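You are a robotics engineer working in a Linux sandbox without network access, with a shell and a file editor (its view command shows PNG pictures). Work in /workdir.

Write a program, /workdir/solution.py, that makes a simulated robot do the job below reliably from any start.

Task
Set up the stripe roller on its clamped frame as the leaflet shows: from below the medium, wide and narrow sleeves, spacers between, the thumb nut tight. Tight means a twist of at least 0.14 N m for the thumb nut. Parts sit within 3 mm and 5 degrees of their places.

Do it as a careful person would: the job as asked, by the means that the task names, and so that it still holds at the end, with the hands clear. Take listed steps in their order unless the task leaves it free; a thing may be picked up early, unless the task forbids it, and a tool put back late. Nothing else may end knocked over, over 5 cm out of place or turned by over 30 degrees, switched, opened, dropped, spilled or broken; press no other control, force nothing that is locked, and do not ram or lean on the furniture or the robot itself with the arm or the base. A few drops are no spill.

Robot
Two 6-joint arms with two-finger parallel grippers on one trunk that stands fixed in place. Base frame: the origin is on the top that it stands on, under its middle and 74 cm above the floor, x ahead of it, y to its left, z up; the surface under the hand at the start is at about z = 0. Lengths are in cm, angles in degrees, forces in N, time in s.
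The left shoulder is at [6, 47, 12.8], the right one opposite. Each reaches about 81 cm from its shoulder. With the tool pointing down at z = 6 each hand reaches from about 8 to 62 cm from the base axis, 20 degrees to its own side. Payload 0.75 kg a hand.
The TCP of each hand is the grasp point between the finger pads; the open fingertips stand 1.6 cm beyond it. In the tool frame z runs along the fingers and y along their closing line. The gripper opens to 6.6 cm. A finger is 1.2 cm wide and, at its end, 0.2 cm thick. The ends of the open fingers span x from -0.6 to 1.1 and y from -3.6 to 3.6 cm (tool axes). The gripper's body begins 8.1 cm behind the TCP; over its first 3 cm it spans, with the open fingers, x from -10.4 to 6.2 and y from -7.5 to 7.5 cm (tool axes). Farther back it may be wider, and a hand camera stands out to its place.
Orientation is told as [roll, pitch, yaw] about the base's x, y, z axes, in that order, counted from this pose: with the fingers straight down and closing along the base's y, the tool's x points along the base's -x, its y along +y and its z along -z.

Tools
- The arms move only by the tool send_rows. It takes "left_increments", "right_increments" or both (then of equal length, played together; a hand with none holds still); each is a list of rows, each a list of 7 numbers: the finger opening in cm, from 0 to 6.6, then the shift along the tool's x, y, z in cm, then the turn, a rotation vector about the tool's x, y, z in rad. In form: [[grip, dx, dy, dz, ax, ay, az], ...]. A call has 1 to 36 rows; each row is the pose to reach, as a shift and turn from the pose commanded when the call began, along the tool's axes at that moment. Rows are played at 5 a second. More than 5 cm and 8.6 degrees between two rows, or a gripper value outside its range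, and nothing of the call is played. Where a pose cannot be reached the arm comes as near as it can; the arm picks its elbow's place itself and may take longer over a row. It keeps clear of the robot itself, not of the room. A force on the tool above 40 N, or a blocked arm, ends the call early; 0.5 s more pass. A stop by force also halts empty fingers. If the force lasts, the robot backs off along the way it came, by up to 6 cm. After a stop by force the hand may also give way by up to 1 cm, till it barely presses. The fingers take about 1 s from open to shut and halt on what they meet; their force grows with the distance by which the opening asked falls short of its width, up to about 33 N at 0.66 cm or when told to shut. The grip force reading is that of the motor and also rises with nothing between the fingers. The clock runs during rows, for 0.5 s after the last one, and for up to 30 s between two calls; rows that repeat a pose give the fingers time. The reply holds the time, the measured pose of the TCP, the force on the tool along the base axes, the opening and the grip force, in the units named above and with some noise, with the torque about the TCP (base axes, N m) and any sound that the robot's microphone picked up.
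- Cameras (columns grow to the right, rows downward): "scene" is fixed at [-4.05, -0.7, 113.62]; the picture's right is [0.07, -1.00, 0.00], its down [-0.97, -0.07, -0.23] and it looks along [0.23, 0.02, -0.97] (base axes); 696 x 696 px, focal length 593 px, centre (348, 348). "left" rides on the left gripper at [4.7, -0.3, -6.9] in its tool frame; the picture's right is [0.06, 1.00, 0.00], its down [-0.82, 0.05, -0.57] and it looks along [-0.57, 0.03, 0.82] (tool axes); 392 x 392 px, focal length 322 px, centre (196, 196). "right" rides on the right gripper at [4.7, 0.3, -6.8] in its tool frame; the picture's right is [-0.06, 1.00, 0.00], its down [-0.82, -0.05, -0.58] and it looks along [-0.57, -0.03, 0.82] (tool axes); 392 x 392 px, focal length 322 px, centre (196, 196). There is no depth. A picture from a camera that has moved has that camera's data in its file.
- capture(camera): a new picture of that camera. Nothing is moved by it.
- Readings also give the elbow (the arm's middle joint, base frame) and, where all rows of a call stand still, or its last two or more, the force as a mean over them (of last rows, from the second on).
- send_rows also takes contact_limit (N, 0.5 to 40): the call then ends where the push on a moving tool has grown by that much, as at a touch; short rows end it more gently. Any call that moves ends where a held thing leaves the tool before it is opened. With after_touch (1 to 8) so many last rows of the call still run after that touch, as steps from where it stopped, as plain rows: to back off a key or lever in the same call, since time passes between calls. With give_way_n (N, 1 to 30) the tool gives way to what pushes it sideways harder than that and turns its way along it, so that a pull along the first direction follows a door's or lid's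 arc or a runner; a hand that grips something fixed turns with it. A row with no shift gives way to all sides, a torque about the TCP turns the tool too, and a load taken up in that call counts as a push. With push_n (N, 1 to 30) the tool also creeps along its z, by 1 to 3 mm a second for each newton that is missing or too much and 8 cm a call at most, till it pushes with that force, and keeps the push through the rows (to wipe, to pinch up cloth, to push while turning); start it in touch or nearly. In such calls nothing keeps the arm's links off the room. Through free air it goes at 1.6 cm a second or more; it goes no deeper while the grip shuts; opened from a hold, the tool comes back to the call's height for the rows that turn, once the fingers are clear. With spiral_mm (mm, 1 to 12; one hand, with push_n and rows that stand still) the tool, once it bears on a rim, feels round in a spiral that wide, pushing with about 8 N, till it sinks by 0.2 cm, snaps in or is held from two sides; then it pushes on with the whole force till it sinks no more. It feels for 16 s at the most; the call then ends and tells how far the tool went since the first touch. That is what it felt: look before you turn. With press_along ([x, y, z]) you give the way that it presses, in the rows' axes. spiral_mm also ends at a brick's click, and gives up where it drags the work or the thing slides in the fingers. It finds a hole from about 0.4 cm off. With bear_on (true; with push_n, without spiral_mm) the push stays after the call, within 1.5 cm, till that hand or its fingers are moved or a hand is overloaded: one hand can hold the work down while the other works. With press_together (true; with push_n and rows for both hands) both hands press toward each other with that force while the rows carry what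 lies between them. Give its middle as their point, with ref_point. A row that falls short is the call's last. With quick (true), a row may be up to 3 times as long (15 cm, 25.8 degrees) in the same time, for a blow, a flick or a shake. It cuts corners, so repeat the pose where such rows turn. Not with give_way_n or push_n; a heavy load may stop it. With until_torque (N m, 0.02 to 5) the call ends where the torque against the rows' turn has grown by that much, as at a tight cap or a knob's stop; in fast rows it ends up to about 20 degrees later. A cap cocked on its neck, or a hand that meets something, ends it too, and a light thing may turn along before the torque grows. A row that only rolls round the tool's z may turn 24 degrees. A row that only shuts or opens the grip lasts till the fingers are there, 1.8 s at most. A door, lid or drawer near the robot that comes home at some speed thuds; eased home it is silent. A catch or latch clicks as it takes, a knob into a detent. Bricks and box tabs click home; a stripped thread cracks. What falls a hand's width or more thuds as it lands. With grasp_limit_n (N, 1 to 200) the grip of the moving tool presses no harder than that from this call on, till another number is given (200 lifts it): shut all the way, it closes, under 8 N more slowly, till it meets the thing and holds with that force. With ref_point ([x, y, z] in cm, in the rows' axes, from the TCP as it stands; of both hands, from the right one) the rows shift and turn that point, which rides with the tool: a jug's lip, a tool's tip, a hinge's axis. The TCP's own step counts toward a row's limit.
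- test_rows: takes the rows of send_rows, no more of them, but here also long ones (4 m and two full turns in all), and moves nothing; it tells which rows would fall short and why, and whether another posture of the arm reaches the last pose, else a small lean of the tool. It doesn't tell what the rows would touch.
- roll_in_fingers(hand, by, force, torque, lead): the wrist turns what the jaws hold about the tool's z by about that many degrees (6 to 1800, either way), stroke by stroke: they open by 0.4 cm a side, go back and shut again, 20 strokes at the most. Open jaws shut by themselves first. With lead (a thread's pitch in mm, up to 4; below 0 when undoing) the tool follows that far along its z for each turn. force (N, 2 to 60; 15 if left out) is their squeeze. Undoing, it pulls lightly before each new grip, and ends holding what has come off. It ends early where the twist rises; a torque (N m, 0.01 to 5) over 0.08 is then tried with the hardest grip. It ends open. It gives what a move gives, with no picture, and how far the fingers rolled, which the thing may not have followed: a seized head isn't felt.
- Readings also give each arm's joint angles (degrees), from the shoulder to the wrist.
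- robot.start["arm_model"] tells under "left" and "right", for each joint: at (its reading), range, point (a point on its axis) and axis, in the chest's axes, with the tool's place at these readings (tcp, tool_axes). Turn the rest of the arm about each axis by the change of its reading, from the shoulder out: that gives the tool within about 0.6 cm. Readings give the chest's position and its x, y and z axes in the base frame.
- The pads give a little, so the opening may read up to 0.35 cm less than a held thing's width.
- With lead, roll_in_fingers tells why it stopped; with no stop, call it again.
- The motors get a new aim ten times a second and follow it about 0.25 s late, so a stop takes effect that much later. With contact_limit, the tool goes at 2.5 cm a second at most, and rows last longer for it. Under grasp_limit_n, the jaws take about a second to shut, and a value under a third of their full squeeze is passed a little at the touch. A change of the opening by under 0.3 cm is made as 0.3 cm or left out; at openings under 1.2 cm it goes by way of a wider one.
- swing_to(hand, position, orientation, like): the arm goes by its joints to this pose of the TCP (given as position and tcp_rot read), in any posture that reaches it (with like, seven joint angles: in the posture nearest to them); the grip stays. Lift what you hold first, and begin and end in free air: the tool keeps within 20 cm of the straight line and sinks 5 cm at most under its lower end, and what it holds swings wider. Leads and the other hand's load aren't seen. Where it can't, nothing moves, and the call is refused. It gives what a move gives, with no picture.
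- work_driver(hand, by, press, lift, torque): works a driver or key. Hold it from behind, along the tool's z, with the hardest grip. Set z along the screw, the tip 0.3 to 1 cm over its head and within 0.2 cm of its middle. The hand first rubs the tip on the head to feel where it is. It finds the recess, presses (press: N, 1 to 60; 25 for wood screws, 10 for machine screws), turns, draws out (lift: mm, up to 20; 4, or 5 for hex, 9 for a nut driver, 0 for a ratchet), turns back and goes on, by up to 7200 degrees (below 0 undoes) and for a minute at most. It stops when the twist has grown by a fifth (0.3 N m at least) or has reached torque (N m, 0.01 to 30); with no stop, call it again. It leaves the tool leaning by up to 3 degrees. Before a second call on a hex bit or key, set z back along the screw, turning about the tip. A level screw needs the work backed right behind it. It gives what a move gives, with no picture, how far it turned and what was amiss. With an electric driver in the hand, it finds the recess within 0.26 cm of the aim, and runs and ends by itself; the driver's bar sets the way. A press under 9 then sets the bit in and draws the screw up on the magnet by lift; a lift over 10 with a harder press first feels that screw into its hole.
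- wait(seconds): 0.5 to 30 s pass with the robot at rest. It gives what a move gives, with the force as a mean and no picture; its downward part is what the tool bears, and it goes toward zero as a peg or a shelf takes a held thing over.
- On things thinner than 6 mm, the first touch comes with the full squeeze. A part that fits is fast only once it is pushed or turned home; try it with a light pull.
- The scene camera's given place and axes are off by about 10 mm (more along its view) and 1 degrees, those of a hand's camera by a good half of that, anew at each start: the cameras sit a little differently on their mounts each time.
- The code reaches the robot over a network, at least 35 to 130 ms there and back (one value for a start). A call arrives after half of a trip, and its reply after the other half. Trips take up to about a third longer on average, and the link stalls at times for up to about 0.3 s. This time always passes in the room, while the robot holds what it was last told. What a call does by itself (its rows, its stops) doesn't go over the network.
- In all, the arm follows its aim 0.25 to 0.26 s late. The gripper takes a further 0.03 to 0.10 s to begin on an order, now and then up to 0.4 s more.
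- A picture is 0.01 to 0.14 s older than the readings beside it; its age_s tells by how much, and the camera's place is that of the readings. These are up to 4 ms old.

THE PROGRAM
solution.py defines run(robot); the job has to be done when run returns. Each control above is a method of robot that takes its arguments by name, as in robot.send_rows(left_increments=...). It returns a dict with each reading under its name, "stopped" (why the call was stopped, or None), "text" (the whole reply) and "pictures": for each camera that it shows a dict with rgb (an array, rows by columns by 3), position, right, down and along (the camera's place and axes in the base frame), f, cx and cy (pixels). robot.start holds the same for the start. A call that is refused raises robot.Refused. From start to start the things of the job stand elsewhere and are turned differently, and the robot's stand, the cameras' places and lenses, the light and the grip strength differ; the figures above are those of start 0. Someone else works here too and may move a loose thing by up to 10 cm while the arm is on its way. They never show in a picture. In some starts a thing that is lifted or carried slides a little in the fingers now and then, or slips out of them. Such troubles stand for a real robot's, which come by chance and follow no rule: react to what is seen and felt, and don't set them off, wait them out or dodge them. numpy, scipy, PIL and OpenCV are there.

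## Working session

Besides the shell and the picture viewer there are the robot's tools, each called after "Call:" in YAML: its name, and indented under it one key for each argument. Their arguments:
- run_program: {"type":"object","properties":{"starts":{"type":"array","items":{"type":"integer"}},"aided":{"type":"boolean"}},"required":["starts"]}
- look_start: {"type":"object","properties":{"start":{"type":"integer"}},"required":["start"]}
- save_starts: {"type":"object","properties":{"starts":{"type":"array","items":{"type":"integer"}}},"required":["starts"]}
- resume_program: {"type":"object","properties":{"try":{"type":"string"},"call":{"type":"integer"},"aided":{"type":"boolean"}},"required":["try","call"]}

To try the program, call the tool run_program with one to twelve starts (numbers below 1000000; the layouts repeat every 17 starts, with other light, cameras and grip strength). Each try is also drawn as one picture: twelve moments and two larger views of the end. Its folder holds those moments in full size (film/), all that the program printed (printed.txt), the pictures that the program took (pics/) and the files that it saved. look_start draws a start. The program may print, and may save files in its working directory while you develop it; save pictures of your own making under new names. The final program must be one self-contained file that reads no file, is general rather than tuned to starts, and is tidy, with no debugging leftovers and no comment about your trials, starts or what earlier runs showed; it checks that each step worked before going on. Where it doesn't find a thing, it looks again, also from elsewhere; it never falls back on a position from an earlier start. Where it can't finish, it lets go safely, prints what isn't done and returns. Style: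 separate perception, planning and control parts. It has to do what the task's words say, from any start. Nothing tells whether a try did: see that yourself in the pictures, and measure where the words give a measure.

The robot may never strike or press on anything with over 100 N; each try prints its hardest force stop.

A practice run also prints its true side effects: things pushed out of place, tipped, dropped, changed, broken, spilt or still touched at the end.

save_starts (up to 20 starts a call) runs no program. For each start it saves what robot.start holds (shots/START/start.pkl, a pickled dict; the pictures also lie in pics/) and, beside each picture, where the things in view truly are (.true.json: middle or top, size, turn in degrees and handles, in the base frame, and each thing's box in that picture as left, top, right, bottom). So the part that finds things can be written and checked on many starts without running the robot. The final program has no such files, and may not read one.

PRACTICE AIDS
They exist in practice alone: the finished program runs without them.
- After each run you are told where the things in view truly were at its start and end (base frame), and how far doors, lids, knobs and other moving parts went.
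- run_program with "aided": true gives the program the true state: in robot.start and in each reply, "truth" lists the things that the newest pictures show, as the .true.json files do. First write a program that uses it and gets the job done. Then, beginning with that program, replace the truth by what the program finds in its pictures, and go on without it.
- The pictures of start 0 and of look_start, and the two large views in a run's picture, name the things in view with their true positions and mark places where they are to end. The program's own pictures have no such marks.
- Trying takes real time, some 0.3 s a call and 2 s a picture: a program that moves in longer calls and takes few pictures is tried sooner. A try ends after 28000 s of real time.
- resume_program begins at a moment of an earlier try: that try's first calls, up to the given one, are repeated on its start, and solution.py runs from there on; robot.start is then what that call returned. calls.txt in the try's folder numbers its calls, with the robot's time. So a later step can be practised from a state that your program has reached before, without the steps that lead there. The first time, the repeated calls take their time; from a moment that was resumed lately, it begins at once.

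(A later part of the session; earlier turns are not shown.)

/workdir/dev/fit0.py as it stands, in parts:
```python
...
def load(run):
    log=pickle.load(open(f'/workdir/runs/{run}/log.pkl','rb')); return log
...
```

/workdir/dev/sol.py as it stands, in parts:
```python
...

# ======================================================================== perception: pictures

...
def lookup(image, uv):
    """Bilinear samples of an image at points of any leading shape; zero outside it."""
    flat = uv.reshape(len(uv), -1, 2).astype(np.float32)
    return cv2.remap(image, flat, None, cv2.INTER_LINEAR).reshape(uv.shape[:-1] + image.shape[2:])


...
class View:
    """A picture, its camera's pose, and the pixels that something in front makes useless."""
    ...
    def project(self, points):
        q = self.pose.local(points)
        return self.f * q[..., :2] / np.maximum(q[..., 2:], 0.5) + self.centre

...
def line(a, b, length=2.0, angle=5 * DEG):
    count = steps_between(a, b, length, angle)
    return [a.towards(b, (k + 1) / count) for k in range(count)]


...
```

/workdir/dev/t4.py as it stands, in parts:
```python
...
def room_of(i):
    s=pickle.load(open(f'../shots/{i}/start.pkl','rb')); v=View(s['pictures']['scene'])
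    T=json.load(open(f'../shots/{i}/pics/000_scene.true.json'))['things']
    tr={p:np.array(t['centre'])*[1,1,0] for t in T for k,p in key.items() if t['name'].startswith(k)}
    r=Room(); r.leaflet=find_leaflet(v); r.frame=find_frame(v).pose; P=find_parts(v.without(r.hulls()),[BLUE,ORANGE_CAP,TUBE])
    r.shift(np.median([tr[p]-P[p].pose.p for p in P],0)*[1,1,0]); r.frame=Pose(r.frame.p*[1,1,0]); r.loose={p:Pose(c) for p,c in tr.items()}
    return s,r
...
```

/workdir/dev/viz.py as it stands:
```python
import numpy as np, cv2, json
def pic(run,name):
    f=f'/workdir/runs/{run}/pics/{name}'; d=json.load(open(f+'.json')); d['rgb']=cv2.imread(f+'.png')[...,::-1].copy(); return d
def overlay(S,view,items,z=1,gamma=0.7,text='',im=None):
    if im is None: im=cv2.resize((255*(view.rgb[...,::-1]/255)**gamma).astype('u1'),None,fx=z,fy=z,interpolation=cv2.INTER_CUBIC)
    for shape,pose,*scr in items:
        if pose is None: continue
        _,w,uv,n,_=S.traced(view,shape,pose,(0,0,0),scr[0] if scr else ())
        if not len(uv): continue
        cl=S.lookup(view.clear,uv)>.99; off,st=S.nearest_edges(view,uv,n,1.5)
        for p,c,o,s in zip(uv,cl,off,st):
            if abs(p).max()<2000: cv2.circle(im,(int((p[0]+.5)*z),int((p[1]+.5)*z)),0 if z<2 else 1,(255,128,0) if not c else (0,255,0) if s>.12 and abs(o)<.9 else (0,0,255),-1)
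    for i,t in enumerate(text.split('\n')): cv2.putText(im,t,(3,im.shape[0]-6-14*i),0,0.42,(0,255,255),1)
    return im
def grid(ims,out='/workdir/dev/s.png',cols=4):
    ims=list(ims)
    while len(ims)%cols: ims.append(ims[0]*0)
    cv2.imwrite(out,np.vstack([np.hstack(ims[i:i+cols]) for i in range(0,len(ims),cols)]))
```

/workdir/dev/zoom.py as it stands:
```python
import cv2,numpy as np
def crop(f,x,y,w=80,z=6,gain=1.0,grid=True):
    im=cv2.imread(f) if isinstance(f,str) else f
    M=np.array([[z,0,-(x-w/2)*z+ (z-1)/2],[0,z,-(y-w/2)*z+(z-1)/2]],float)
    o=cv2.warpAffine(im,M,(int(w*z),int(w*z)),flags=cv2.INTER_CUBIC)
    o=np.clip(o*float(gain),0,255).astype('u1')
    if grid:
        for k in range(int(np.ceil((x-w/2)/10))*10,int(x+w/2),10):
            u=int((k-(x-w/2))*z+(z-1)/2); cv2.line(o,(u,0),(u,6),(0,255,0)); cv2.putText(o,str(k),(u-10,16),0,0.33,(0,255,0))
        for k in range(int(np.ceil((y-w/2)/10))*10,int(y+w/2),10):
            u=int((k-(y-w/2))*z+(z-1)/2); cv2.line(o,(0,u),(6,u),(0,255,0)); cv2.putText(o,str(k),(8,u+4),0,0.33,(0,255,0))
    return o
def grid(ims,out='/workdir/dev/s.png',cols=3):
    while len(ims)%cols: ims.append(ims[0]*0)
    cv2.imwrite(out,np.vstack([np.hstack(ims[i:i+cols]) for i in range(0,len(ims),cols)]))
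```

```bash
cd /workdir; cut -c1-190 runs/007_start0/printed.txt | head -120; python3 - <<'E'
import pickle,numpy as np
np.set_printoptions(precision=1,suppress=True,linewidth=200)
for m in pickle.load(open('/workdir/runs/007_start0/dbg.pkl','rb'))['moves'][-3:]: print(np.degrees(m['q0']),np.degrees(m['q1']),np.degrees(m['goal']))
E
```

```text
== get_ready call 0 sim 0 real 0
== survey call 0 sim 0 real 0
   room [28.87 -2.21 -0.8 ] {'medium': [20.0, 13.2], 'wide': [31.6, 20.1], 'narrow': [28.2, 31.4], 'orange': [37.3, -27.5], 'blue': [20.7, -22.6], 'green': [17.6, -30.0], 'core': [13.2, -20.
     mv[1] l n5 travel err [-0.02  0.03  0.06] [0.2 0.1 0.1] lead [-0.2  -0.14 -0.02] F [1.5 0.1 0.8] w 6.60
     mv[2] r n10 travel err [-0.22 -0.07 -0.06] [ 0.5  0.4 -0.5] lead [-0.02 -0.03  0.11] F [1.8 0.6 1.7] w 6.60
== survey call 2 sim 7 real 7
   room [28.87 -2.22 -0.8 ] {'medium': [20.0, 13.2], 'wide': [31.6, 20.1], 'narrow': [28.2, 31.4], 'orange': [37.3, -27.5], 'blue': [20.7, -22.6], 'green': [17.7, -30.0], 'core': [13.3, -20.
   grip[4] left 6.6 -> 6.6 0.1
     fit 005_left find_mount s0.92 c0.50 v0.79 d [-0.47 -0.49  0.37] tilt [19.57 -0.19] 0.1s
   mount left True [-0.31  0.5   0.51] [-0.35  0.07 -0.39]
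     mv[6] l n18 travel err [ 0.04  0.27 -0.67] [ 1.5 -0.3  0.5] lead [-0.05 -0.54  0.62] F [-0.6  2.2 -0.7] w 6.60
     fit 007_left sight_frame s0.81 c0.90 v1.00 d [ 0.6  -1.01  1.02] tilt [-4.51 -1.01] 0.2s
     learn left [ 0.    0.06 -0.09 -2.34  0.65 -4.87] left tilt [-0.38 -0.04] pos [29.84 -2.52 -0.21]
   grip[8] right 6.6 -> 6.6 0.0
     fit 009_right find_mount s0.93 c0.50 v0.99 d [ 0.22 -0.18 -0.35] tilt [19.58  0.62] 0.1s
   mount right True [ 0.09  0.18 -0.4 ] [0.29 0.28 0.53]
     mv[10] r n16 travel err [ 0.   -0.04 -0.23] [-1.1 -0.6  0.5] lead [-0.07  0.54  0.35] F [ 0.2 -1.4 -1.7] w 6.60
     fit 011_right sight_frame s0.83 c0.94 v0.75 d [2.05 0.66 1.49] tilt [ 0.63 -2.44] 0.2s
     learn right [ 0.   -0.12  0.08 -0.69  1.33 -1.95] left tilt [-0.03 -0.37] pos [30.47 -1.89 -0.11]
     mv[12] l n19 travel err [-0.06 -0.24  0.2 ] [-1.2 -0.8 -0.8] lead [0.3  0.14 0.33] F [-0.8 -0.4 -0.9] w 6.60
     mv[13] r n16 travel err [ 0.16  0.01 -0.28] [1.1 0.5 0. ] lead [0.3  0.08 0.29] F [-1.4 -0.5 -1.2] w 6.60
== survey call 13 sim 30 real 23
   room [30.11 -2.25 -0.8 ] {'medium': [21.3, 13.2], 'wide': [32.8, 20.1], 'narrow': [29.5, 31.4], 'orange': [38.6, -27.5], 'blue': [21.9, -22.6], 'green': [18.9, -30.0], 'core': [14.5, -20.
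grey end cap Plan(side='right', tilt=0.4886921905584123, pick_azimuth=np.float64(1.9270443743425498), put_azimuth=np.float64(1.2511987731692593))
== pick call 14 sim 30 real 27
     mv[15] r n23 travel err [-0.34  0.33 -0.16] [-0.9 -0.1  0.1] lead [0.04 0.35 0.16] F [-2.4 -1.  -0.3] w 4.48
     fit 016_right sight_part s0.55 c0.82 v0.97 d [ 0.57 -0.24  0.14] tilt [ 0.11 -0.72] 0.2s
     learn right [ 0.   -0.15  0.1  -1.1   1.29 -1.24] left tilt [ 0.19 -0.27] pos [40.46 -6.54  0.01]
     mv[17] r n4 settle err [0.17 0.11 0.12] [ 0.1 -0.6  0.2] lead [-0.37  0.05 -0.34] F [1.  0.5 0. ] w 4.48
     fit 018_right sight_part s0.50 c0.86 v1.00 d [-0.08  0.04 -0.03] tilt [0.48 0.36] 0.1s
     learn right [ 0.   -0.16  0.1  -0.98  1.2  -1.75] left tilt [0.26 0.17] pos [40.39 -6.46 -0.01]
     mv[19] r n3 settle err [ 0.04 -0.04  0.05] [0.1 0.  0.3] lead [-0.43  0.06 -0.38] F [ 0.1 -0.4  1. ] w 4.48
     fit 020_right sight_part s0.41 c0.87 v0.97 d [-0.14  0.18 -0.23] tilt [-0.65  0.51] 0.1s
     learn right [ 0.   -0.11  0.08 -0.81  1.33 -1.73] left tilt [-0.49  0.39] pos [40.22 -6.25 -0.16]
     mv[21] r n1 settle err [ 0.05  0.02 -0.01] [-0.1 -0.  -0.1] lead [-0.48  0.03 -0.38] F [0.  0.1 1.3] w 4.48
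   grip[22] right 0.0 -> 2.24 32.4
     mv[23] r n4 pick err [-0.24 -0.09 -0.72] [-0.5  0.7  0.4] lead [0.06 0.44 1.7 ] F [-0.7  0.4 -2.3] w 2.24
     fit 024_right sight_load s0.57 c0.85 v0.69 d [ 0.07 -0.01  0.23] tilt [-0.33  3.82] 0.2s
== put_on call 24 sim 46 real 36
     mv[25] l n23 travel err [ 0.01  0.41 -0.66] [ 1.7 -0.5  0.1] lead [-0.14 -0.67  0.68] F [-0.7  2.4 -0.3] w 6.60
     fit 026_left sight_frame s0.79 c0.90 v0.65 d [-0.34 -0.12 -0.18] tilt [-0.39  0.38] 0.2s
     learn left [ 0.    0.27 -0.22 -2.58  1.06 -4.57] left tilt [-0.35  0.27] pos [29.49 -2.58 -0.23]
     mv[27] r n12 travel err [-0.28 -0.15 -0.39] [-0.1  0.2  0.6] lead [-0.21  0.09  1.71] F [ 1.5  0.2 -0.8] w 2.24
     mv[28] r n1 settle err [ 0.08 -0.05  0.68] [ 0.2 -0.5 -0. ] lead [-0.24  0.2  -0.32] F [1.3 0.4 0.9] w 2.24
     mv[29] r n1 settle err [ 0.05 -0.05 -0.09] [-0.1 -0.2 -0.1] lead [-0.29  0.25 -0.23] F [-0.1 -0.2  0.5] w 2.24
     fit 030_right sight_load s0.58 c0.78 v0.68 d [-0.01  0.02 -0.01] tilt [-2.    0.27] 0.1s
     fit 030_right measure s0.88 c0.50 v0.06 d [-0.37 -0.18  0.04] tilt [ 0.49 -0.14] 0.1s
     fit 031_left measure s0.81 c0.82 v0.64 d [ 0.01 -0.06  0.08] tilt [ 0.04 -0.04] 0.1s
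     fit 031_left measure s0.78 c0.99 v0.69 d [0.3  0.08 0.14] tilt [-1.64 -2.63] 0.1s
   OFFSET [-0.42 -0.06 -1.14 -1.47  2.8 ] <- [-0.45 -0.14 -1.05  0.41  2.5 ] [-0.38 -0.1  -1.15 -2.59  1.69]
   measured at 19.7 truth [([30.9, -1.8, 21.7], 3)] grip [0.26 0.01 1.39] [-29.39   1.56 -49.16]
     mv[32] r n1 settle err [-0.1  -0.02 -0.24] [ 0.   0.2 -0.3] lead [0.24 0.19 0.3 ] F [-1.3 -2.6 -0.8] w 2.24
     mv[33] r n1 settle err [-0.02  0.03 -0.03] [-0.3  0.3 -0.2] lead [0.26 0.15 0.33] F [-1.6 -2.4 -0.9] w 2.24
     fit 034_right sight_load s0.60 c0.80 v0.68 d [-0.   -0.01  0.01] tilt [2.81 1.89] 0.2s
     fit 034_right measure s0.73 c0.50 v0.07 d [-0.07 -0.05 -0.  ] tilt [ 0.29 -0.15] 0.1s
     fit 035_left measure s0.81 c0.85 v0.64 d [ 0.   -0.01  0.02] tilt [ 0.04 -0.07] 0.1s
     fit 035_left measure s0.84 c1.00 v0.72 d [-0.22  0.41  0.07] tilt [ 1.99 -0.62] 0.1s
   OFFSET [-0.01 -0.13 -0.   -0.09 -1.61] <- [ 0.01 -0.07  0.02  2.04 -2.53] [ 0.3  -0.43 -0.03 -0.56 -1.95]
   measured at 19.7 truth [([30.6, -1.9, 20.5], 2)] grip [0.26 0.01 1.37] [-29.78  -0.08 -48.95]
     mv[36] r n1 settle err [ 0.29  0.22 -0.09] [-0.1  0.4  0.2] lead [-0.54 -0.06  0.9 ] F [ 1.1  2.7 -0.2] w 2.24
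     mv[37] r n1 settle err [0.02 0.02 0.04] [ 0.2 -0.3  0.1] lead [-0.54 -0.08  0.86] F [0.8 3.4 0.7] w 2.24
     fit 038_right sight_load s0.60 c0.79 v0.68 d [-0.   -0.01  0.01] tilt [1.21 1.95] 0.1s
     fit 038_right measure s0.79 c0.50 v0.07 d [-0.06 -0.09  0.  ] tilt [ 0.42 -0.25] 0.1s
     fit 039_left measure s0.79 c0.85 v0.63 d [-0.03  0.03 -0.02] tilt [-0.05 -0.03] 0.2s
     fit 039_left measure s0.82 c1.00 v0.71 d [-0.25  0.25 -0.  ] tilt [-0.18 -1.09] 0.1s
   OFFSET [-0.02 -0.   -0.54 -0.59  0.43] <- [-0.06 -0.1  -0.54  2.2  -0.8 ] [ 0.22 -0.23 -0.56 -1.06  0.13]
   measured at 19.2 truth [([30.5, -2.0, 20.6], 1)] grip [0.27 0.01 1.36] [-29.98  -0.33 -48.83]
     mv[40] r n1 settle err [-0.06 -0.16  0.17] [ 0.3 -0.2 -0.1] lead [-0.11 -0.   -0.22] F [0.1 1.1 1.4] w 2.24
     mv[41] r n1 settle err [-0.04 -0.2  -0.32] [-0.3  0.  -0.1] lead [-0.07  0.19  0.11] F [-1.4 -1.4 -0.3] w 2.24
     mv[42] r n1 settle err [-0.06 -0.16 -0.31] [-0.7  0.3  0. ] lead [-0.02  0.32  0.42] F [-2.  -3.4 -1.2] w 2.24
     mv[43] r n1 settle err [-0.02  0.11 -0.19] [-0.1  0.3 -0.1] lead [-0.08  0.09  1.32] F [ 0.9 -0.8 -1.6] w 2.24
     mv[44] r n1 settle err [ 0.01  0.13 -0.08] [ 0.2  0.1 -0.1] lead [-0.18 -0.19  1.02] F [0.9 3.  0.7] w 2.24
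     fit 045_right sight_load s0.60 c0.79 v0.68 d [ 0.   -0.    0.01] tilt [1.67 2.43] 0.1s
     fit 045_right measure s0.69 c0.50 v0.08 d [ 0.06  0.22 -0.  ] tilt [-0.18 -0.07] 0.1s
     fit 046_left measure s0.79 c0.84 v0.62 d [ 0.   -0.02 -0.  ] tilt [-0.05  0.02] 0.1s
     fit 046_left measure s0.81 c1.00 v0.68 d [-0.24  0.19  0.01] tilt [ 0.32 -0.51] 0.1s
   OFFSET [-0.02 -0.09  0.09 -0.29 -0.37] <- [ 0.04  0.09  0.08  2.5  -1.85] [ 0.23 -0.34  0.06 -0.53 -0.37]
   measured at 19.2 truth [([30.5, -1.9, 19.9], 1)] grip [0.27 0.01 1.35] [-29.99  -0.24 -48.82]
     mv[47] r n1 settle err [-0.13  0.02  0.04] [ 0.1 -0.1  0.4] lead [-0.33  0.17  1.44] F [ 0.6  0.9 -1.1] w 2.24
     mv[48] r n1 settle err [-0.11 -0.06  0.02] [-0.1 -0.1  0.3] lead [0.15 0.2  0.67] F [-1.4 -1.  -0.1] w 2.24
     mv[49] r n1 settle err [-0.09 -0.06  0.03] [-0.1 -0.1  0.2] lead [0.24 0.26 0.63] F [-1.1 -2.1 -0.9] w 2.24
     mv[50] r n1 settle err [-0.05  0.04  0.19] [ 0.  -0.3  0.1] lead [0.3  0.22 0.44] F [-1.3 -3.7 -1.2] w 2.24
     mv[51] r n1 settle err [0.05 0.19 0.06] [ 0.4 -0.1 -0.3] lead [ 0.19 -0.09  0.05] F [0.3 1.2 1.2] w 2.24
     mv[52] r n1 lower err [-0.04  0.04  0.26] [ 0.   0.2 -0.2] lead [ 0.15 -0.26  0.6 ] F [0.5 2.5 0.4] w 2.24
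     mv[53] r n1 lower err [ 0.04 -0.05  0.19] [ 0.   0.2 -0.1] lead [ 0.11 -0.21  0.41] F [0.5 2.1 1.1] w 2.24
     mv[54] r n1 lower err [ 0.06 -0.05 -0.4 ] [ 0.1 -0.1 -0. ] lead [-0.14  0.11 -0.06] F [-0.6  0.2  0.8] w 2.24
     mv[55] r n1 lower err [ 0.02 -0.1   0.03] [-0.4  0.1 -0. ] lead [-0.05  0.4   0.37] F [-0.2 -1.7 -0.5] w 2.24
     fit 056_right sight_load s0.61 c0.77 v0.69 d [ 0.02  0.02 -0.03] tilt [0.16 2.99] 0.1s
     fit 056_right measure s0.66 c0.50 v0.09 d [ 0.03  0.02 -0.  ] tilt [ 0.3  -0.02] 0.1s
     fit 057_left measure s0.80 c0.86 v0.60 d [-0.01  0.02  0.01] tilt [-0.09  0.04] 0.1s
     fit 057_left measure s0.82 c1.00 v0.68 d [-0.3   0.35  0.11] tilt [-0.35  0.4 ] 0.1s
   OFFSET [-0.07  0.03 -0.06  1.07  0.86] <- [-0.04  0.1  -0.01  3.01  0.14] [ 0.22 -0.25 -0.11  0.36  0.26]
   measured at 18.0 truth [([30.6, -2.0, 18.9], 0)] grip [0.25 0.   1.39] [-29.57   0.88 -49.07]
     mv[58] r n3 lower err [0.05 0.01 0.51] [-0.2  0.  -0.2] lead [-0.15  0.27 -0.46] F [-3.  -5.2  3.2] w 2.24
     mv[59] r n4 lower err [-0.01  0.   -0.05] [ 0.5 -0.5  0. ] lead [-0.13  0.24 -0.4 ] F [ 0.5 -0.7  1.6] w 2.24
     mv[60] r n3 lower err [-0.   -0.01 -0.08] [-0.2  0.2 -0.1] lead [-0.13  0.22 -0.33] F [-0.6 -4.3  2.6] w 2.24
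     mv[61] r n3 lower err [ 0.   -0.01 -0.21] [-0.1  0.4  0. ] lead [-0.14  0.21 -0.27] F [-0.6 -3.1  2. ] w 2.24
     mv[62] r n3 lower err [ 0.04 -0.04 -0.18] [ 0.1  0.  -0.1] lead [-0.18  0.24 -0.32] F [-2.3 -2.6  2.1] w 2.24
     mv[63] r n3 lower err [ 0.03 -0.03 -0.2 ] [-0.5  0.2  0.1] lead [-0.22  0.23 -0.18] F [-2.3 -4.6  2.9] w 2.24
   grip[64] right 3.54 -> 3.52 0.1
     mv[65] r n6 put_on err [-0.16  0.15  0.01] [0.4 0.1 0. ] lead [ 0.05 -0.23  0.61] F [1.4 2.2 0.6] w 3.52
     fit 066_left sight_frame s0.68 c0.88 v0.63 d [ 0.11 -0.07  0.03] tilt [ 0.06 -0.15] 0.2s
     learn left [ 0.    0.3  -0.23 -2.5   1.1  -4.73] left tilt [ 0.04 -0.08] pos [29.53 -2.6  -0.07]
     mv[67] l n23 travel err [-0.08 -0.2   0.34] [-0.9 -1.1  0.3] lead [0.32 0.17 0.18] F [-2.2 -0.3 -2.3] w 6.60
     mv[68] r n23 travel err [-0.21  0.08 -0.07] [1.1 0.1 0. ] lead [ 0.38 -0.01  0.36] F [-1.7  0.3 -2.3] w 3.52
== survey call 68 sim 97 real 72
   room [30.11 -2.25 -0.8 ] {'medium': [21.2, 13.2], 'wide': [32.8, 20.1], 'narrow': [29.5, 31.4], 'orange': [38.6, -27.5], 'blue': [21.9, -22.6], 'green': [18.9, -30.0], 'core': [14.5, -20.
core tube Plan(side='right', tilt=0.4886921905584123, pick_azimuth=np.float64(0.9107586953623412), put_azimuth=np.float64(1.0766658479698263))
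== pick call 69 sim 97 real 73
   [70] send_rows stopped=stopped in row 13 (right hand): the arm was blocked (upper arm on something outside); the commanded pose is now the measured one | 
     mv[70] r n19 travel err [13.14 -4.74  4.8 ] [ -2.9   2.1 -23. ] lead [0. 0. 0.] F [-0.8 -1.2 -1.8] w 5.24
TROUBLE the right arm was stopped: stopped in row 13 (right hand): the arm was blocked (upper arm on something outside); the commanded pose is now the measured one
   grip[71] right 5.2 -> 5.24 0.1
   [72] send_rows stopped=stopped in row 3 (right hand): the arm was blocked (upper arm on something outside); the commanded pose is now the measured one | 
     mv[72] r n3 run err [ 1.06  0.69 -2.  ] [-3.1  1.6 -0.6] lead [0. 0. 0.] F [-0.4 -1.  -1.7] w 5.24
Not done: the right arm was stopped: stopped in row 3 (right hand): the arm was blocked (upper arm on something outside); the commanded pose is now the measured one
END calls 72 real 76
[ 58.9  72.7  89.1   8.6  43.9 -14.1] [ -0.8 104.4  92.1   2.2  80.8   1.1] [  0.  104.   91.7   0.8  80.8   1.7]
[ -0.8 104.4  92.1   2.2  80.8   1.1] [ 51.6 113.5 111.2  -9.6  68.5  25.7] [ 91.6 119.3 124.6 -18.6  62.2  46.6]
[ 51.7 113.5 111.2  -9.6  68.5  25.7] [ 54.  112.  104.6 -10.8  77.4  27. ] [ 54.7 116.1 103.9 -10.3  78.8  26.9]
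```

View /workdir/runs/007_start0/film.png

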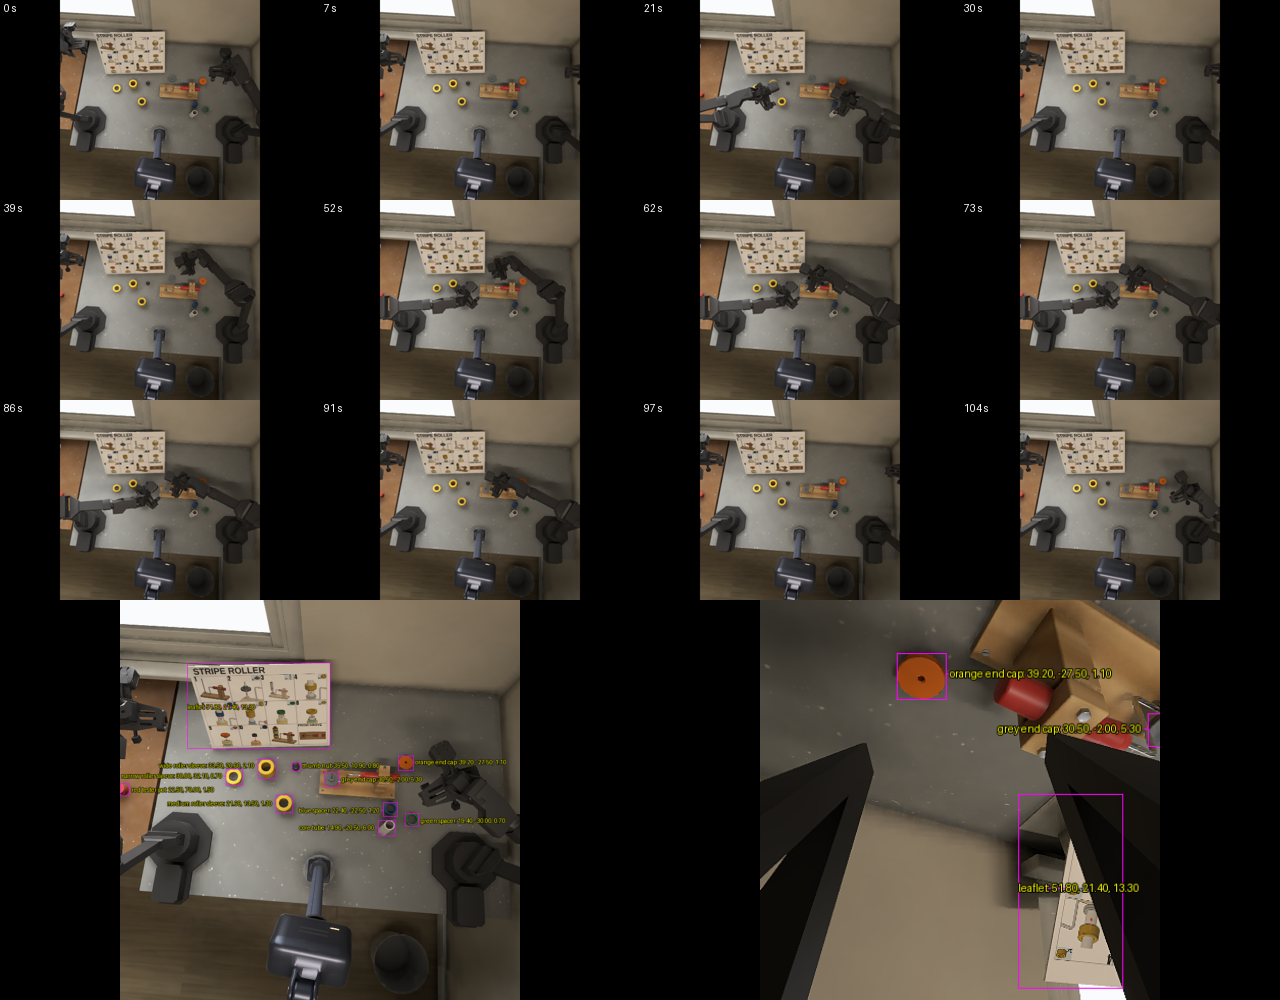

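```bash
cd /workdir/dev; cat > t5.py <<'E'
import sol as S, pickle
from sol import *
from viz import *
off={0:(-1.8,-.2),1:(-1.1,.8),2:(.2,.5),3:(-2.6,1.5),4:(1.2,-1.5),5:(.8,.5),6:(.9,-.3),7:(-.2,.8),8:(-.1,1.6),9:(-.4,-2.4),10:(-2.2,2.2),11:(-1.2,1.8),12:(-1.4,-.2),13:(1.3,.8),14:(.4,-.5),15:(2.1,.5),16:(-2.3,-.4)}
ims=[]
for i in range(17):
    v=View(pickle.load(open(f'../shots/{i}/start.pkl','rb'))['pictures']['scene'])
    x,y=np.meshgrid(np.arange(85,-25,-.45),np.arange(75,-85,-.45),indexing='ij')
    im=lookup(v.rgb,v.project(np.dstack([x+off[i][0],y+off[i][1],x*0]))); im=np.ascontiguousarray((255*(im[...,::-1]/255)**.6).astype('u1'))
    for yy in(-60,-70): cv2.line(im,(int((75-yy)/.45),0),(int((75-yy)/.45),300),(0,255,0),1)
    for xx in(60,70): cv2.line(im,(0,int((85-xx)/.45)),(400,int((85-xx)/.45)),(0,255,0),1)
    cv2.putText(im,str(i),(3,14),0,.5,(0,0,255),2); ims.append(im)
grid(ims,cols=4)
E
python3 t5.py
```

```text
(no output)
```

View /workdir/dev/s.png

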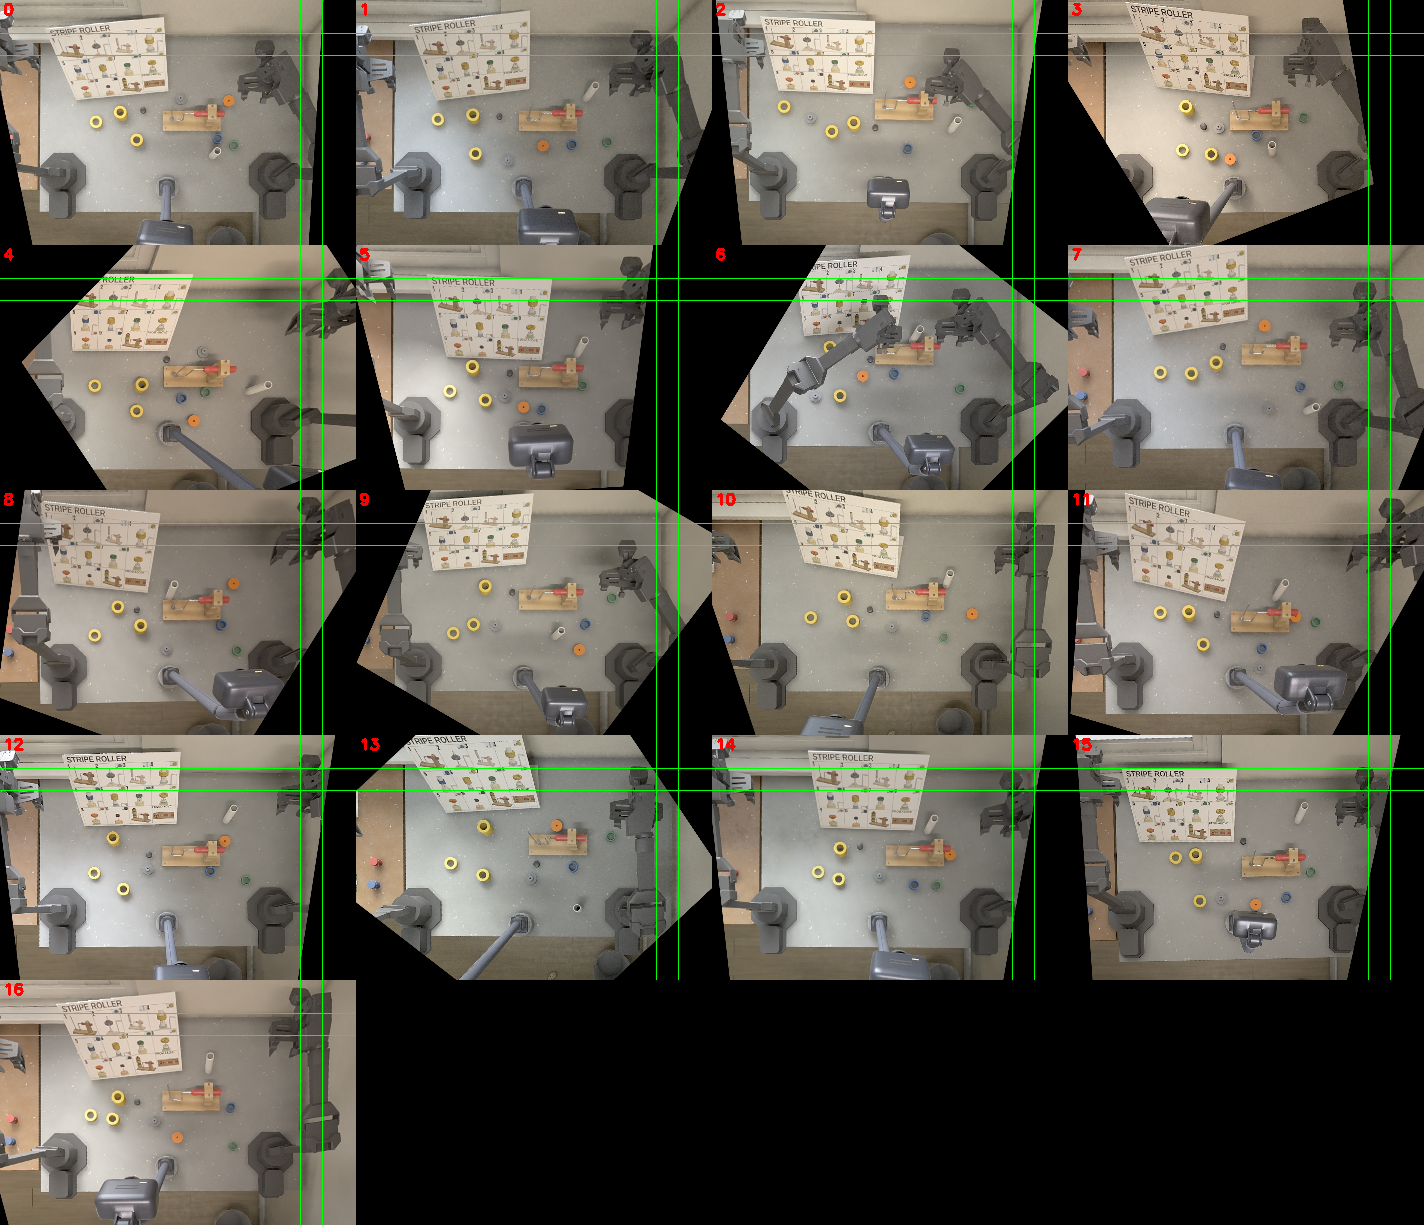

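```bash
cd /workdir; python3 - <<'E'
import pickle,numpy as np
np.set_printoptions(precision=2,suppress=True,linewidth=220,formatter={'float':lambda x:'%6.2f'%x})
for m in pickle.load(open('/workdir/runs/007_start0/dbg.pkl','rb'))['moves']:
    if m['side']=='right':
        D=np.degrees; print('%3d n%2d'%(m['call'],m['n']),'daim',D(m['a1']-m['a0']),'dq',D(m['q1']-m['q0']),'lead',D(m['a1']-m['q1']))
E
```

```text
  2 n10 daim [-36.81  15.94  15.88   0.01 -21.11 -36.57] dq [-37.02  15.59  15.69   0.43 -20.70 -36.39] lead [  0.18   0.30   0.13  -0.36  -0.31  -0.20]
 10 n16 daim [ 66.81   0.40  19.21  -1.92 -23.73   3.41] dq [ 66.98   0.94  19.76  -3.01 -23.34   3.70] lead [  0.19  -0.36  -0.73   0.61  -0.44  -0.12]
 13 n16 daim [-66.87  -1.53 -20.12   3.18  21.94  -1.60] dq [-67.34  -1.56 -20.05   4.53  21.84  -2.35] lead [  0.63  -0.28  -0.63  -0.71  -0.26   0.58]
 15 n23 daim [ 36.49 -50.52 -24.11  27.55 -11.97 -83.44] dq [ 36.89 -50.64 -24.27  26.59 -12.06 -82.27] lead [  0.23  -0.16  -0.47   0.25  -0.17  -0.59]
 17 n 4 daim [  1.75  -5.68   2.49   2.90  -7.64  -3.58] dq [  1.81  -5.68   1.57   2.72  -7.84  -3.80] lead [  0.17  -0.17   0.46   0.43   0.03  -0.37]
 19 n 3 daim [  1.90  -3.51   0.50   1.10  -3.85   0.27] dq [  1.78  -3.58   0.32   1.18  -3.56  -0.12] lead [  0.29  -0.11   0.64   0.34  -0.27   0.03]
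 21 n 1 daim [  0.46  -0.11   0.30  -0.20  -0.77   0.55] dq [  0.48  -0.17   0.18  -0.30  -0.79   0.78] lead [  0.27  -0.04   0.76   0.45  -0.25  -0.20]
 23 n 4 daim [  0.00   3.42  -2.48  -1.30   3.70   2.55] dq [  0.05   1.77  -1.68  -1.23   3.84   2.23] lead [  0.22   1.66  -0.17   0.44  -0.18   0.09]
 27 n12 daim [ 19.14  24.58   0.87 -23.43  -1.03  70.20] dq [ 19.09  24.94   2.03 -22.94  -1.53  69.47] lead [  0.24   1.12  -1.05   0.01   0.19   0.64]
 28 n 1 daim [ -0.02  -1.38   2.34  -0.29  -2.34   0.34] dq [ -0.02  -0.06   0.95  -0.64  -1.75   0.45] lead [  0.25  -0.20   0.34   0.35  -0.41   0.53]
 29 n 1 daim [  0.00  -0.32   0.73   0.34  -0.59  -0.11] dq [  0.01  -0.26   0.98   0.10  -0.82  -0.00] lead [  0.23  -0.25   0.08   0.59  -0.18   0.42]
 32 n 1 daim [ -0.79  -1.39  -0.92   1.68   1.85  -0.11] dq [ -0.23  -1.31   0.05   1.67   1.42   0.28] lead [ -0.33  -0.34  -0.89   0.60   0.26   0.03]
 33 n 1 daim [ -0.10  -0.08  -0.56   0.01   0.43  -0.39] dq [ -0.06  -0.34  -0.97  -0.04   0.94  -0.01] lead [ -0.37  -0.08  -0.47   0.65  -0.25  -0.36]
 36 n 1 daim [  1.09   1.48   1.40  -1.69  -1.23   0.55] dq [  0.26  -0.13   0.05  -1.16  -0.66   0.02] lead [  0.47   1.53   0.88   0.13  -0.83   0.18]
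 37 n 1 daim [  0.36   0.87   1.10  -0.52  -0.58   0.53] dq [  0.42   1.01   1.31  -0.69  -0.94   0.51] lead [  0.40   1.39   0.67   0.29  -0.47   0.20]
 40 n 1 daim [ -0.45  -1.40   0.26   0.13   0.15  -0.12] dq [ -0.03   0.08   0.72   0.06  -0.33  -0.03] lead [ -0.01  -0.09   0.22   0.36  -0.00   0.11]
 41 n 1 daim [  0.00  -0.62  -0.66   0.07   0.47  -0.09] dq [ -0.01  -0.45   0.09  -0.11   0.15   0.02] lead [ -0.00  -0.26  -0.53   0.53   0.32   0.00]
 42 n 1 daim [  0.01  -0.17  -0.75   0.18   0.32  -0.11] dq [  0.03  -0.38  -0.70   0.02   0.84  -0.02] lead [ -0.02  -0.05  -0.58   0.69  -0.20  -0.09]
 43 n 1 daim [ -0.02   1.00  -0.05   0.16  -0.52  -0.09] dq [  0.01  -0.10  -0.17   0.30  -0.51   0.09] lead [ -0.04   1.05  -0.46   0.55  -0.22  -0.27]
 44 n 1 daim [ -0.03   0.31   0.66  -0.14  -0.01  -0.18] dq [ -0.02   0.12   0.06   0.01  -0.23  -0.11] lead [ -0.06   1.24   0.14   0.39   0.00  -0.33]
 47 n 1 daim [  0.63   0.14  -0.69  -0.50   0.23   0.07] dq [  0.26   0.30   0.15  -0.40   0.10  -0.23] lead [  0.32   1.08  -0.69   0.29   0.13  -0.03]
 48 n 1 daim [ -0.48  -1.00  -0.18  -0.10   0.13   0.31] dq [ -0.01  -0.00  -0.04  -0.16   0.21   0.08] lead [ -0.15   0.09  -0.84   0.34   0.04   0.20]
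 49 n 1 daim [ -0.09  -0.16  -0.14   0.06  -0.08   0.22] dq [ -0.00  -0.01  -0.04  -0.06   0.01   0.12] lead [ -0.24  -0.06  -0.95   0.46  -0.05   0.30]
 50 n 1 daim [ -0.09  -0.14  -0.11   0.12  -0.10   0.10] dq [  0.06  -0.04  -0.30  -0.13   0.03   0.14] lead [ -0.39  -0.16  -0.76   0.70  -0.18   0.26]
 51 n 1 daim [ -0.15  -0.10   0.66   0.24  -0.13  -0.04] dq [ -0.09  -0.18   0.10   0.26  -0.57   0.26] lead [ -0.46  -0.08  -0.20   0.69   0.26  -0.05]
 52 n 1 daim [ -0.07   0.96   0.60   0.02  -0.12  -0.38] dq [ -0.01  -0.00   0.02   0.02   0.49  -0.01] lead [ -0.51   0.89   0.38   0.70  -0.35  -0.42]
 53 n 1 daim [ -0.05  -0.00   1.10   0.05  -1.16  -0.44] dq [ -0.20   0.02   0.74   0.23  -0.67  -0.46] lead [ -0.36   0.86   0.74   0.51  -0.83  -0.40]
 54 n 1 daim [  0.48  -1.05   0.86  -0.15  -1.04  -0.05] dq [  0.06  -0.04   1.71  -0.08  -1.97  -0.27] lead [  0.06  -0.15  -0.11   0.43   0.11  -0.18]
 55 n 1 daim [  0.09  -0.09  -1.01  -0.03   0.39   0.14] dq [  0.06  -0.16  -0.63  -0.20   0.96   0.22] lead [  0.09  -0.08  -0.48   0.60  -0.46  -0.26]
 58 n 3 daim [  0.03  -0.45   3.45   0.42  -3.79  -0.53] dq [  0.06  -0.38   2.04   0.11  -2.63  -0.09] lead [  0.07  -0.15   0.93   0.91  -1.62  -0.70]
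 59 n 4 daim [ -0.02  -0.63   3.60   0.61  -4.33  -0.92] dq [  0.06  -0.28   4.40   0.48  -5.46  -0.99] lead [ -0.02  -0.49   0.13   1.04  -0.49  -0.63]
 60 n 3 daim [ -0.09  -1.15   1.54   0.48  -2.00  -0.45] dq [ -0.13  -1.32   1.37   0.57  -1.72  -0.40] lead [  0.02  -0.32   0.30   0.94  -0.77  -0.68]
 61 n 3 daim [  0.04  -0.98   2.30   0.30  -3.37  -0.61] dq [ -0.09  -1.07   2.26   0.71  -3.26  -0.93] lead [  0.16  -0.24   0.34   0.53  -0.88  -0.36]
 62 n 3 daim [  0.13  -1.15   1.97   0.06  -3.16  -0.31] dq [  0.05  -0.96   2.26   0.21  -3.55  -0.45] lead [  0.24  -0.42   0.05   0.38  -0.49  -0.21]
 63 n 3 daim [  0.08  -1.31   1.44   0.39  -2.61  -0.56] dq [  0.05  -1.61   1.09   0.28  -2.09  -0.60] lead [  0.28  -0.12   0.39   0.49  -1.00  -0.17]
 65 n 6 daim [ -1.36  10.84   1.41  -0.65   8.47   0.45] dq [ -0.70   9.94   1.66  -0.34   7.97   0.43] lead [ -0.43   0.84   0.11   0.77   0.30  -0.48]
 68 n23 daim [-58.92  30.29   1.94  -7.76  36.85  15.86] dq [-59.75  31.67   3.01  -6.41  36.88  15.25] lead [  0.48  -0.65  -1.13  -0.75   0.18   0.33]
 70 n19 daim [ 51.98   9.82  20.24 -11.04 -12.50  24.21] dq [ 52.46   9.17  19.11 -11.79 -12.33  24.54] lead [  0.00   0.00   0.00   0.00   0.00   0.00]
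 72 n 3 daim [  2.40  -1.57  -6.62  -1.21   8.90   1.34] dq [  2.38  -1.55  -6.57  -1.21   8.86   1.33] lead [  0.00   0.00   0.00   0.00   0.00   0.00]
```

```bash
cd /workdir; cat > dev/fs.py <<'E'
import sys,glob,cv2,numpy as np
run=glob.glob('/workdir/runs/%s*'%sys.argv[1])[0]; ims=[]
for n in sys.argv[2:]:
    f=glob.glob(run+'/fit/%03d_*'%int(n)) or glob.glob(run+'/pics/%03d_*.png'%int(n))
    ims.append(cv2.resize(cv2.imread(f[0]),(392,392),interpolation=cv2.INTER_AREA))
cols=min(len(ims),4 if len(ims)!=6 else 3)
while len(ims)%cols: ims.append(ims[0]*0)
cv2.imwrite('/workdir/dev/s.png',np.vstack([np.hstack(ims[i:i+cols]) for i in range(0,len(ims),cols)]))
E
python3 dev/fs.py 007 16 18 20 24 45 46 57 66
```

```text
(no output)
```

View /workdir/dev/s.png

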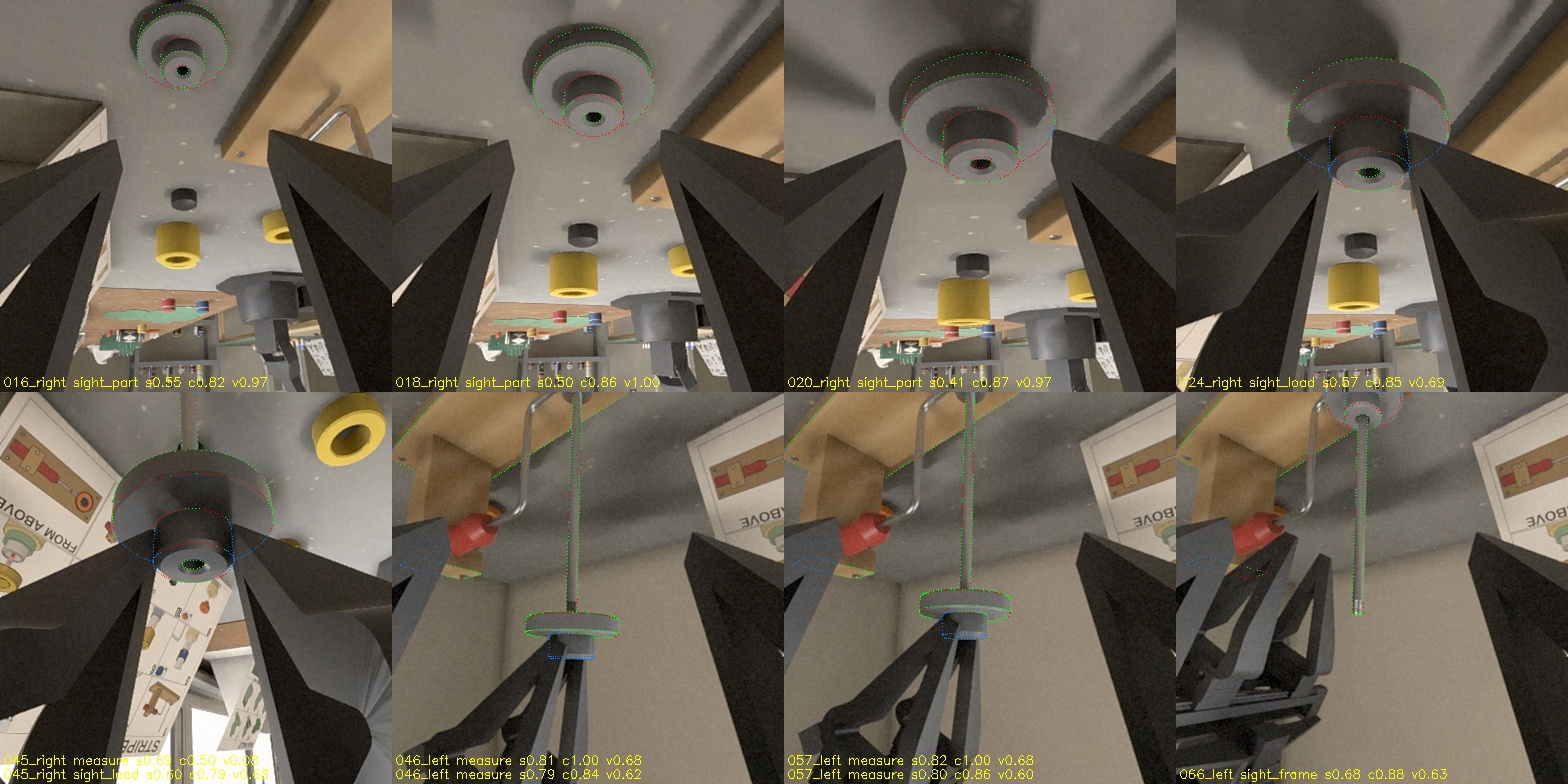

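```bash
cd /workdir/dev; python3 - <<'E'
from zoom import *
r='/workdir/runs/007_start0/pics/'
def en(f):
    im=cv2.imread(r+f+'.png').astype(float); return np.clip((im-20)*2.3,0,255).astype('u1')
grid([crop(en('020_right'),196,118,170,3),crop(en('045_right'),193,125,170,3),crop(en('039_left'),183,236,102,5)],cols=3)
E
```

```text
[ WARN:0@0.006] global loadsave.cpp:275 findDecoder imread_('/workdir/runs/007_start0/pics/020_right.png'): can't open/read file: check file path/integrity
Traceback (most recent call last):
  File "<stdin>", line 5, in <module>
  File "<stdin>", line 4, in en
AttributeError: 'NoneType' object has no attribute 'astype'
```

View /workdir/dev/s.png

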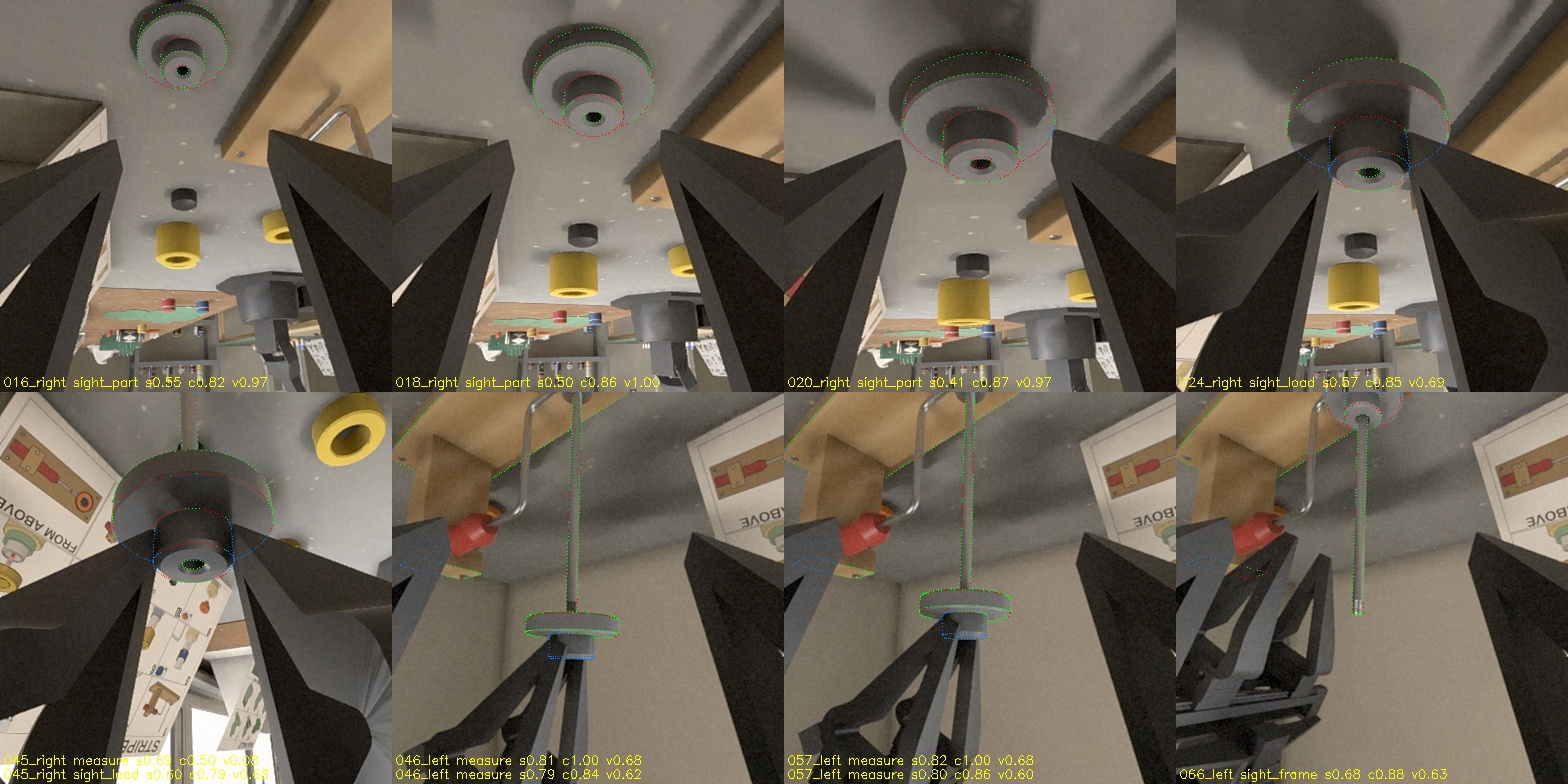

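```bash
cd /workdir/dev; ls ../runs/007_start0/pics | grep png | tr '\n' ' '; echo; ls ../runs/007_start0/fit | tr '\n' ' '; sed -n 1,8p ../runs/007_start0/calls.txt
```

```text
000_left.png 000_right.png 000_scene.png 004_scene.png 006_left.png 009_left.png 011_right.png 014_right.png 018_scene.png 021_right.png 023_right.png 025_right.png 030_right.png 033_left.png 038_right.png 039_left.png 042_right.png 043_left.png 046_right.png 047_left.png 054_right.png 055_left.png 067_right.png 068_left.png 079_left.png 084_scene.png 
005_left.jpg 007_left.jpg 009_right.jpg 011_right.jpg 016_right.jpg 018_right.jpg 020_right.jpg 024_right.jpg 026_left.jpg 030_right.jpg 031_left.jpg 034_right.jpg 035_left.jpg 038_right.jpg 039_left.jpg 045_right.jpg 046_left.jpg 056_right.jpg 057_left.jpg 066_left.jpg 1 4.4 s send_rows
2 7.1 s send_rows
3 7.2 s capture
4 10.7 s send_rows
5 10.8 s capture
6 15.2 s send_rows
7 15.4 s capture
8 16.5 s send_rows
```

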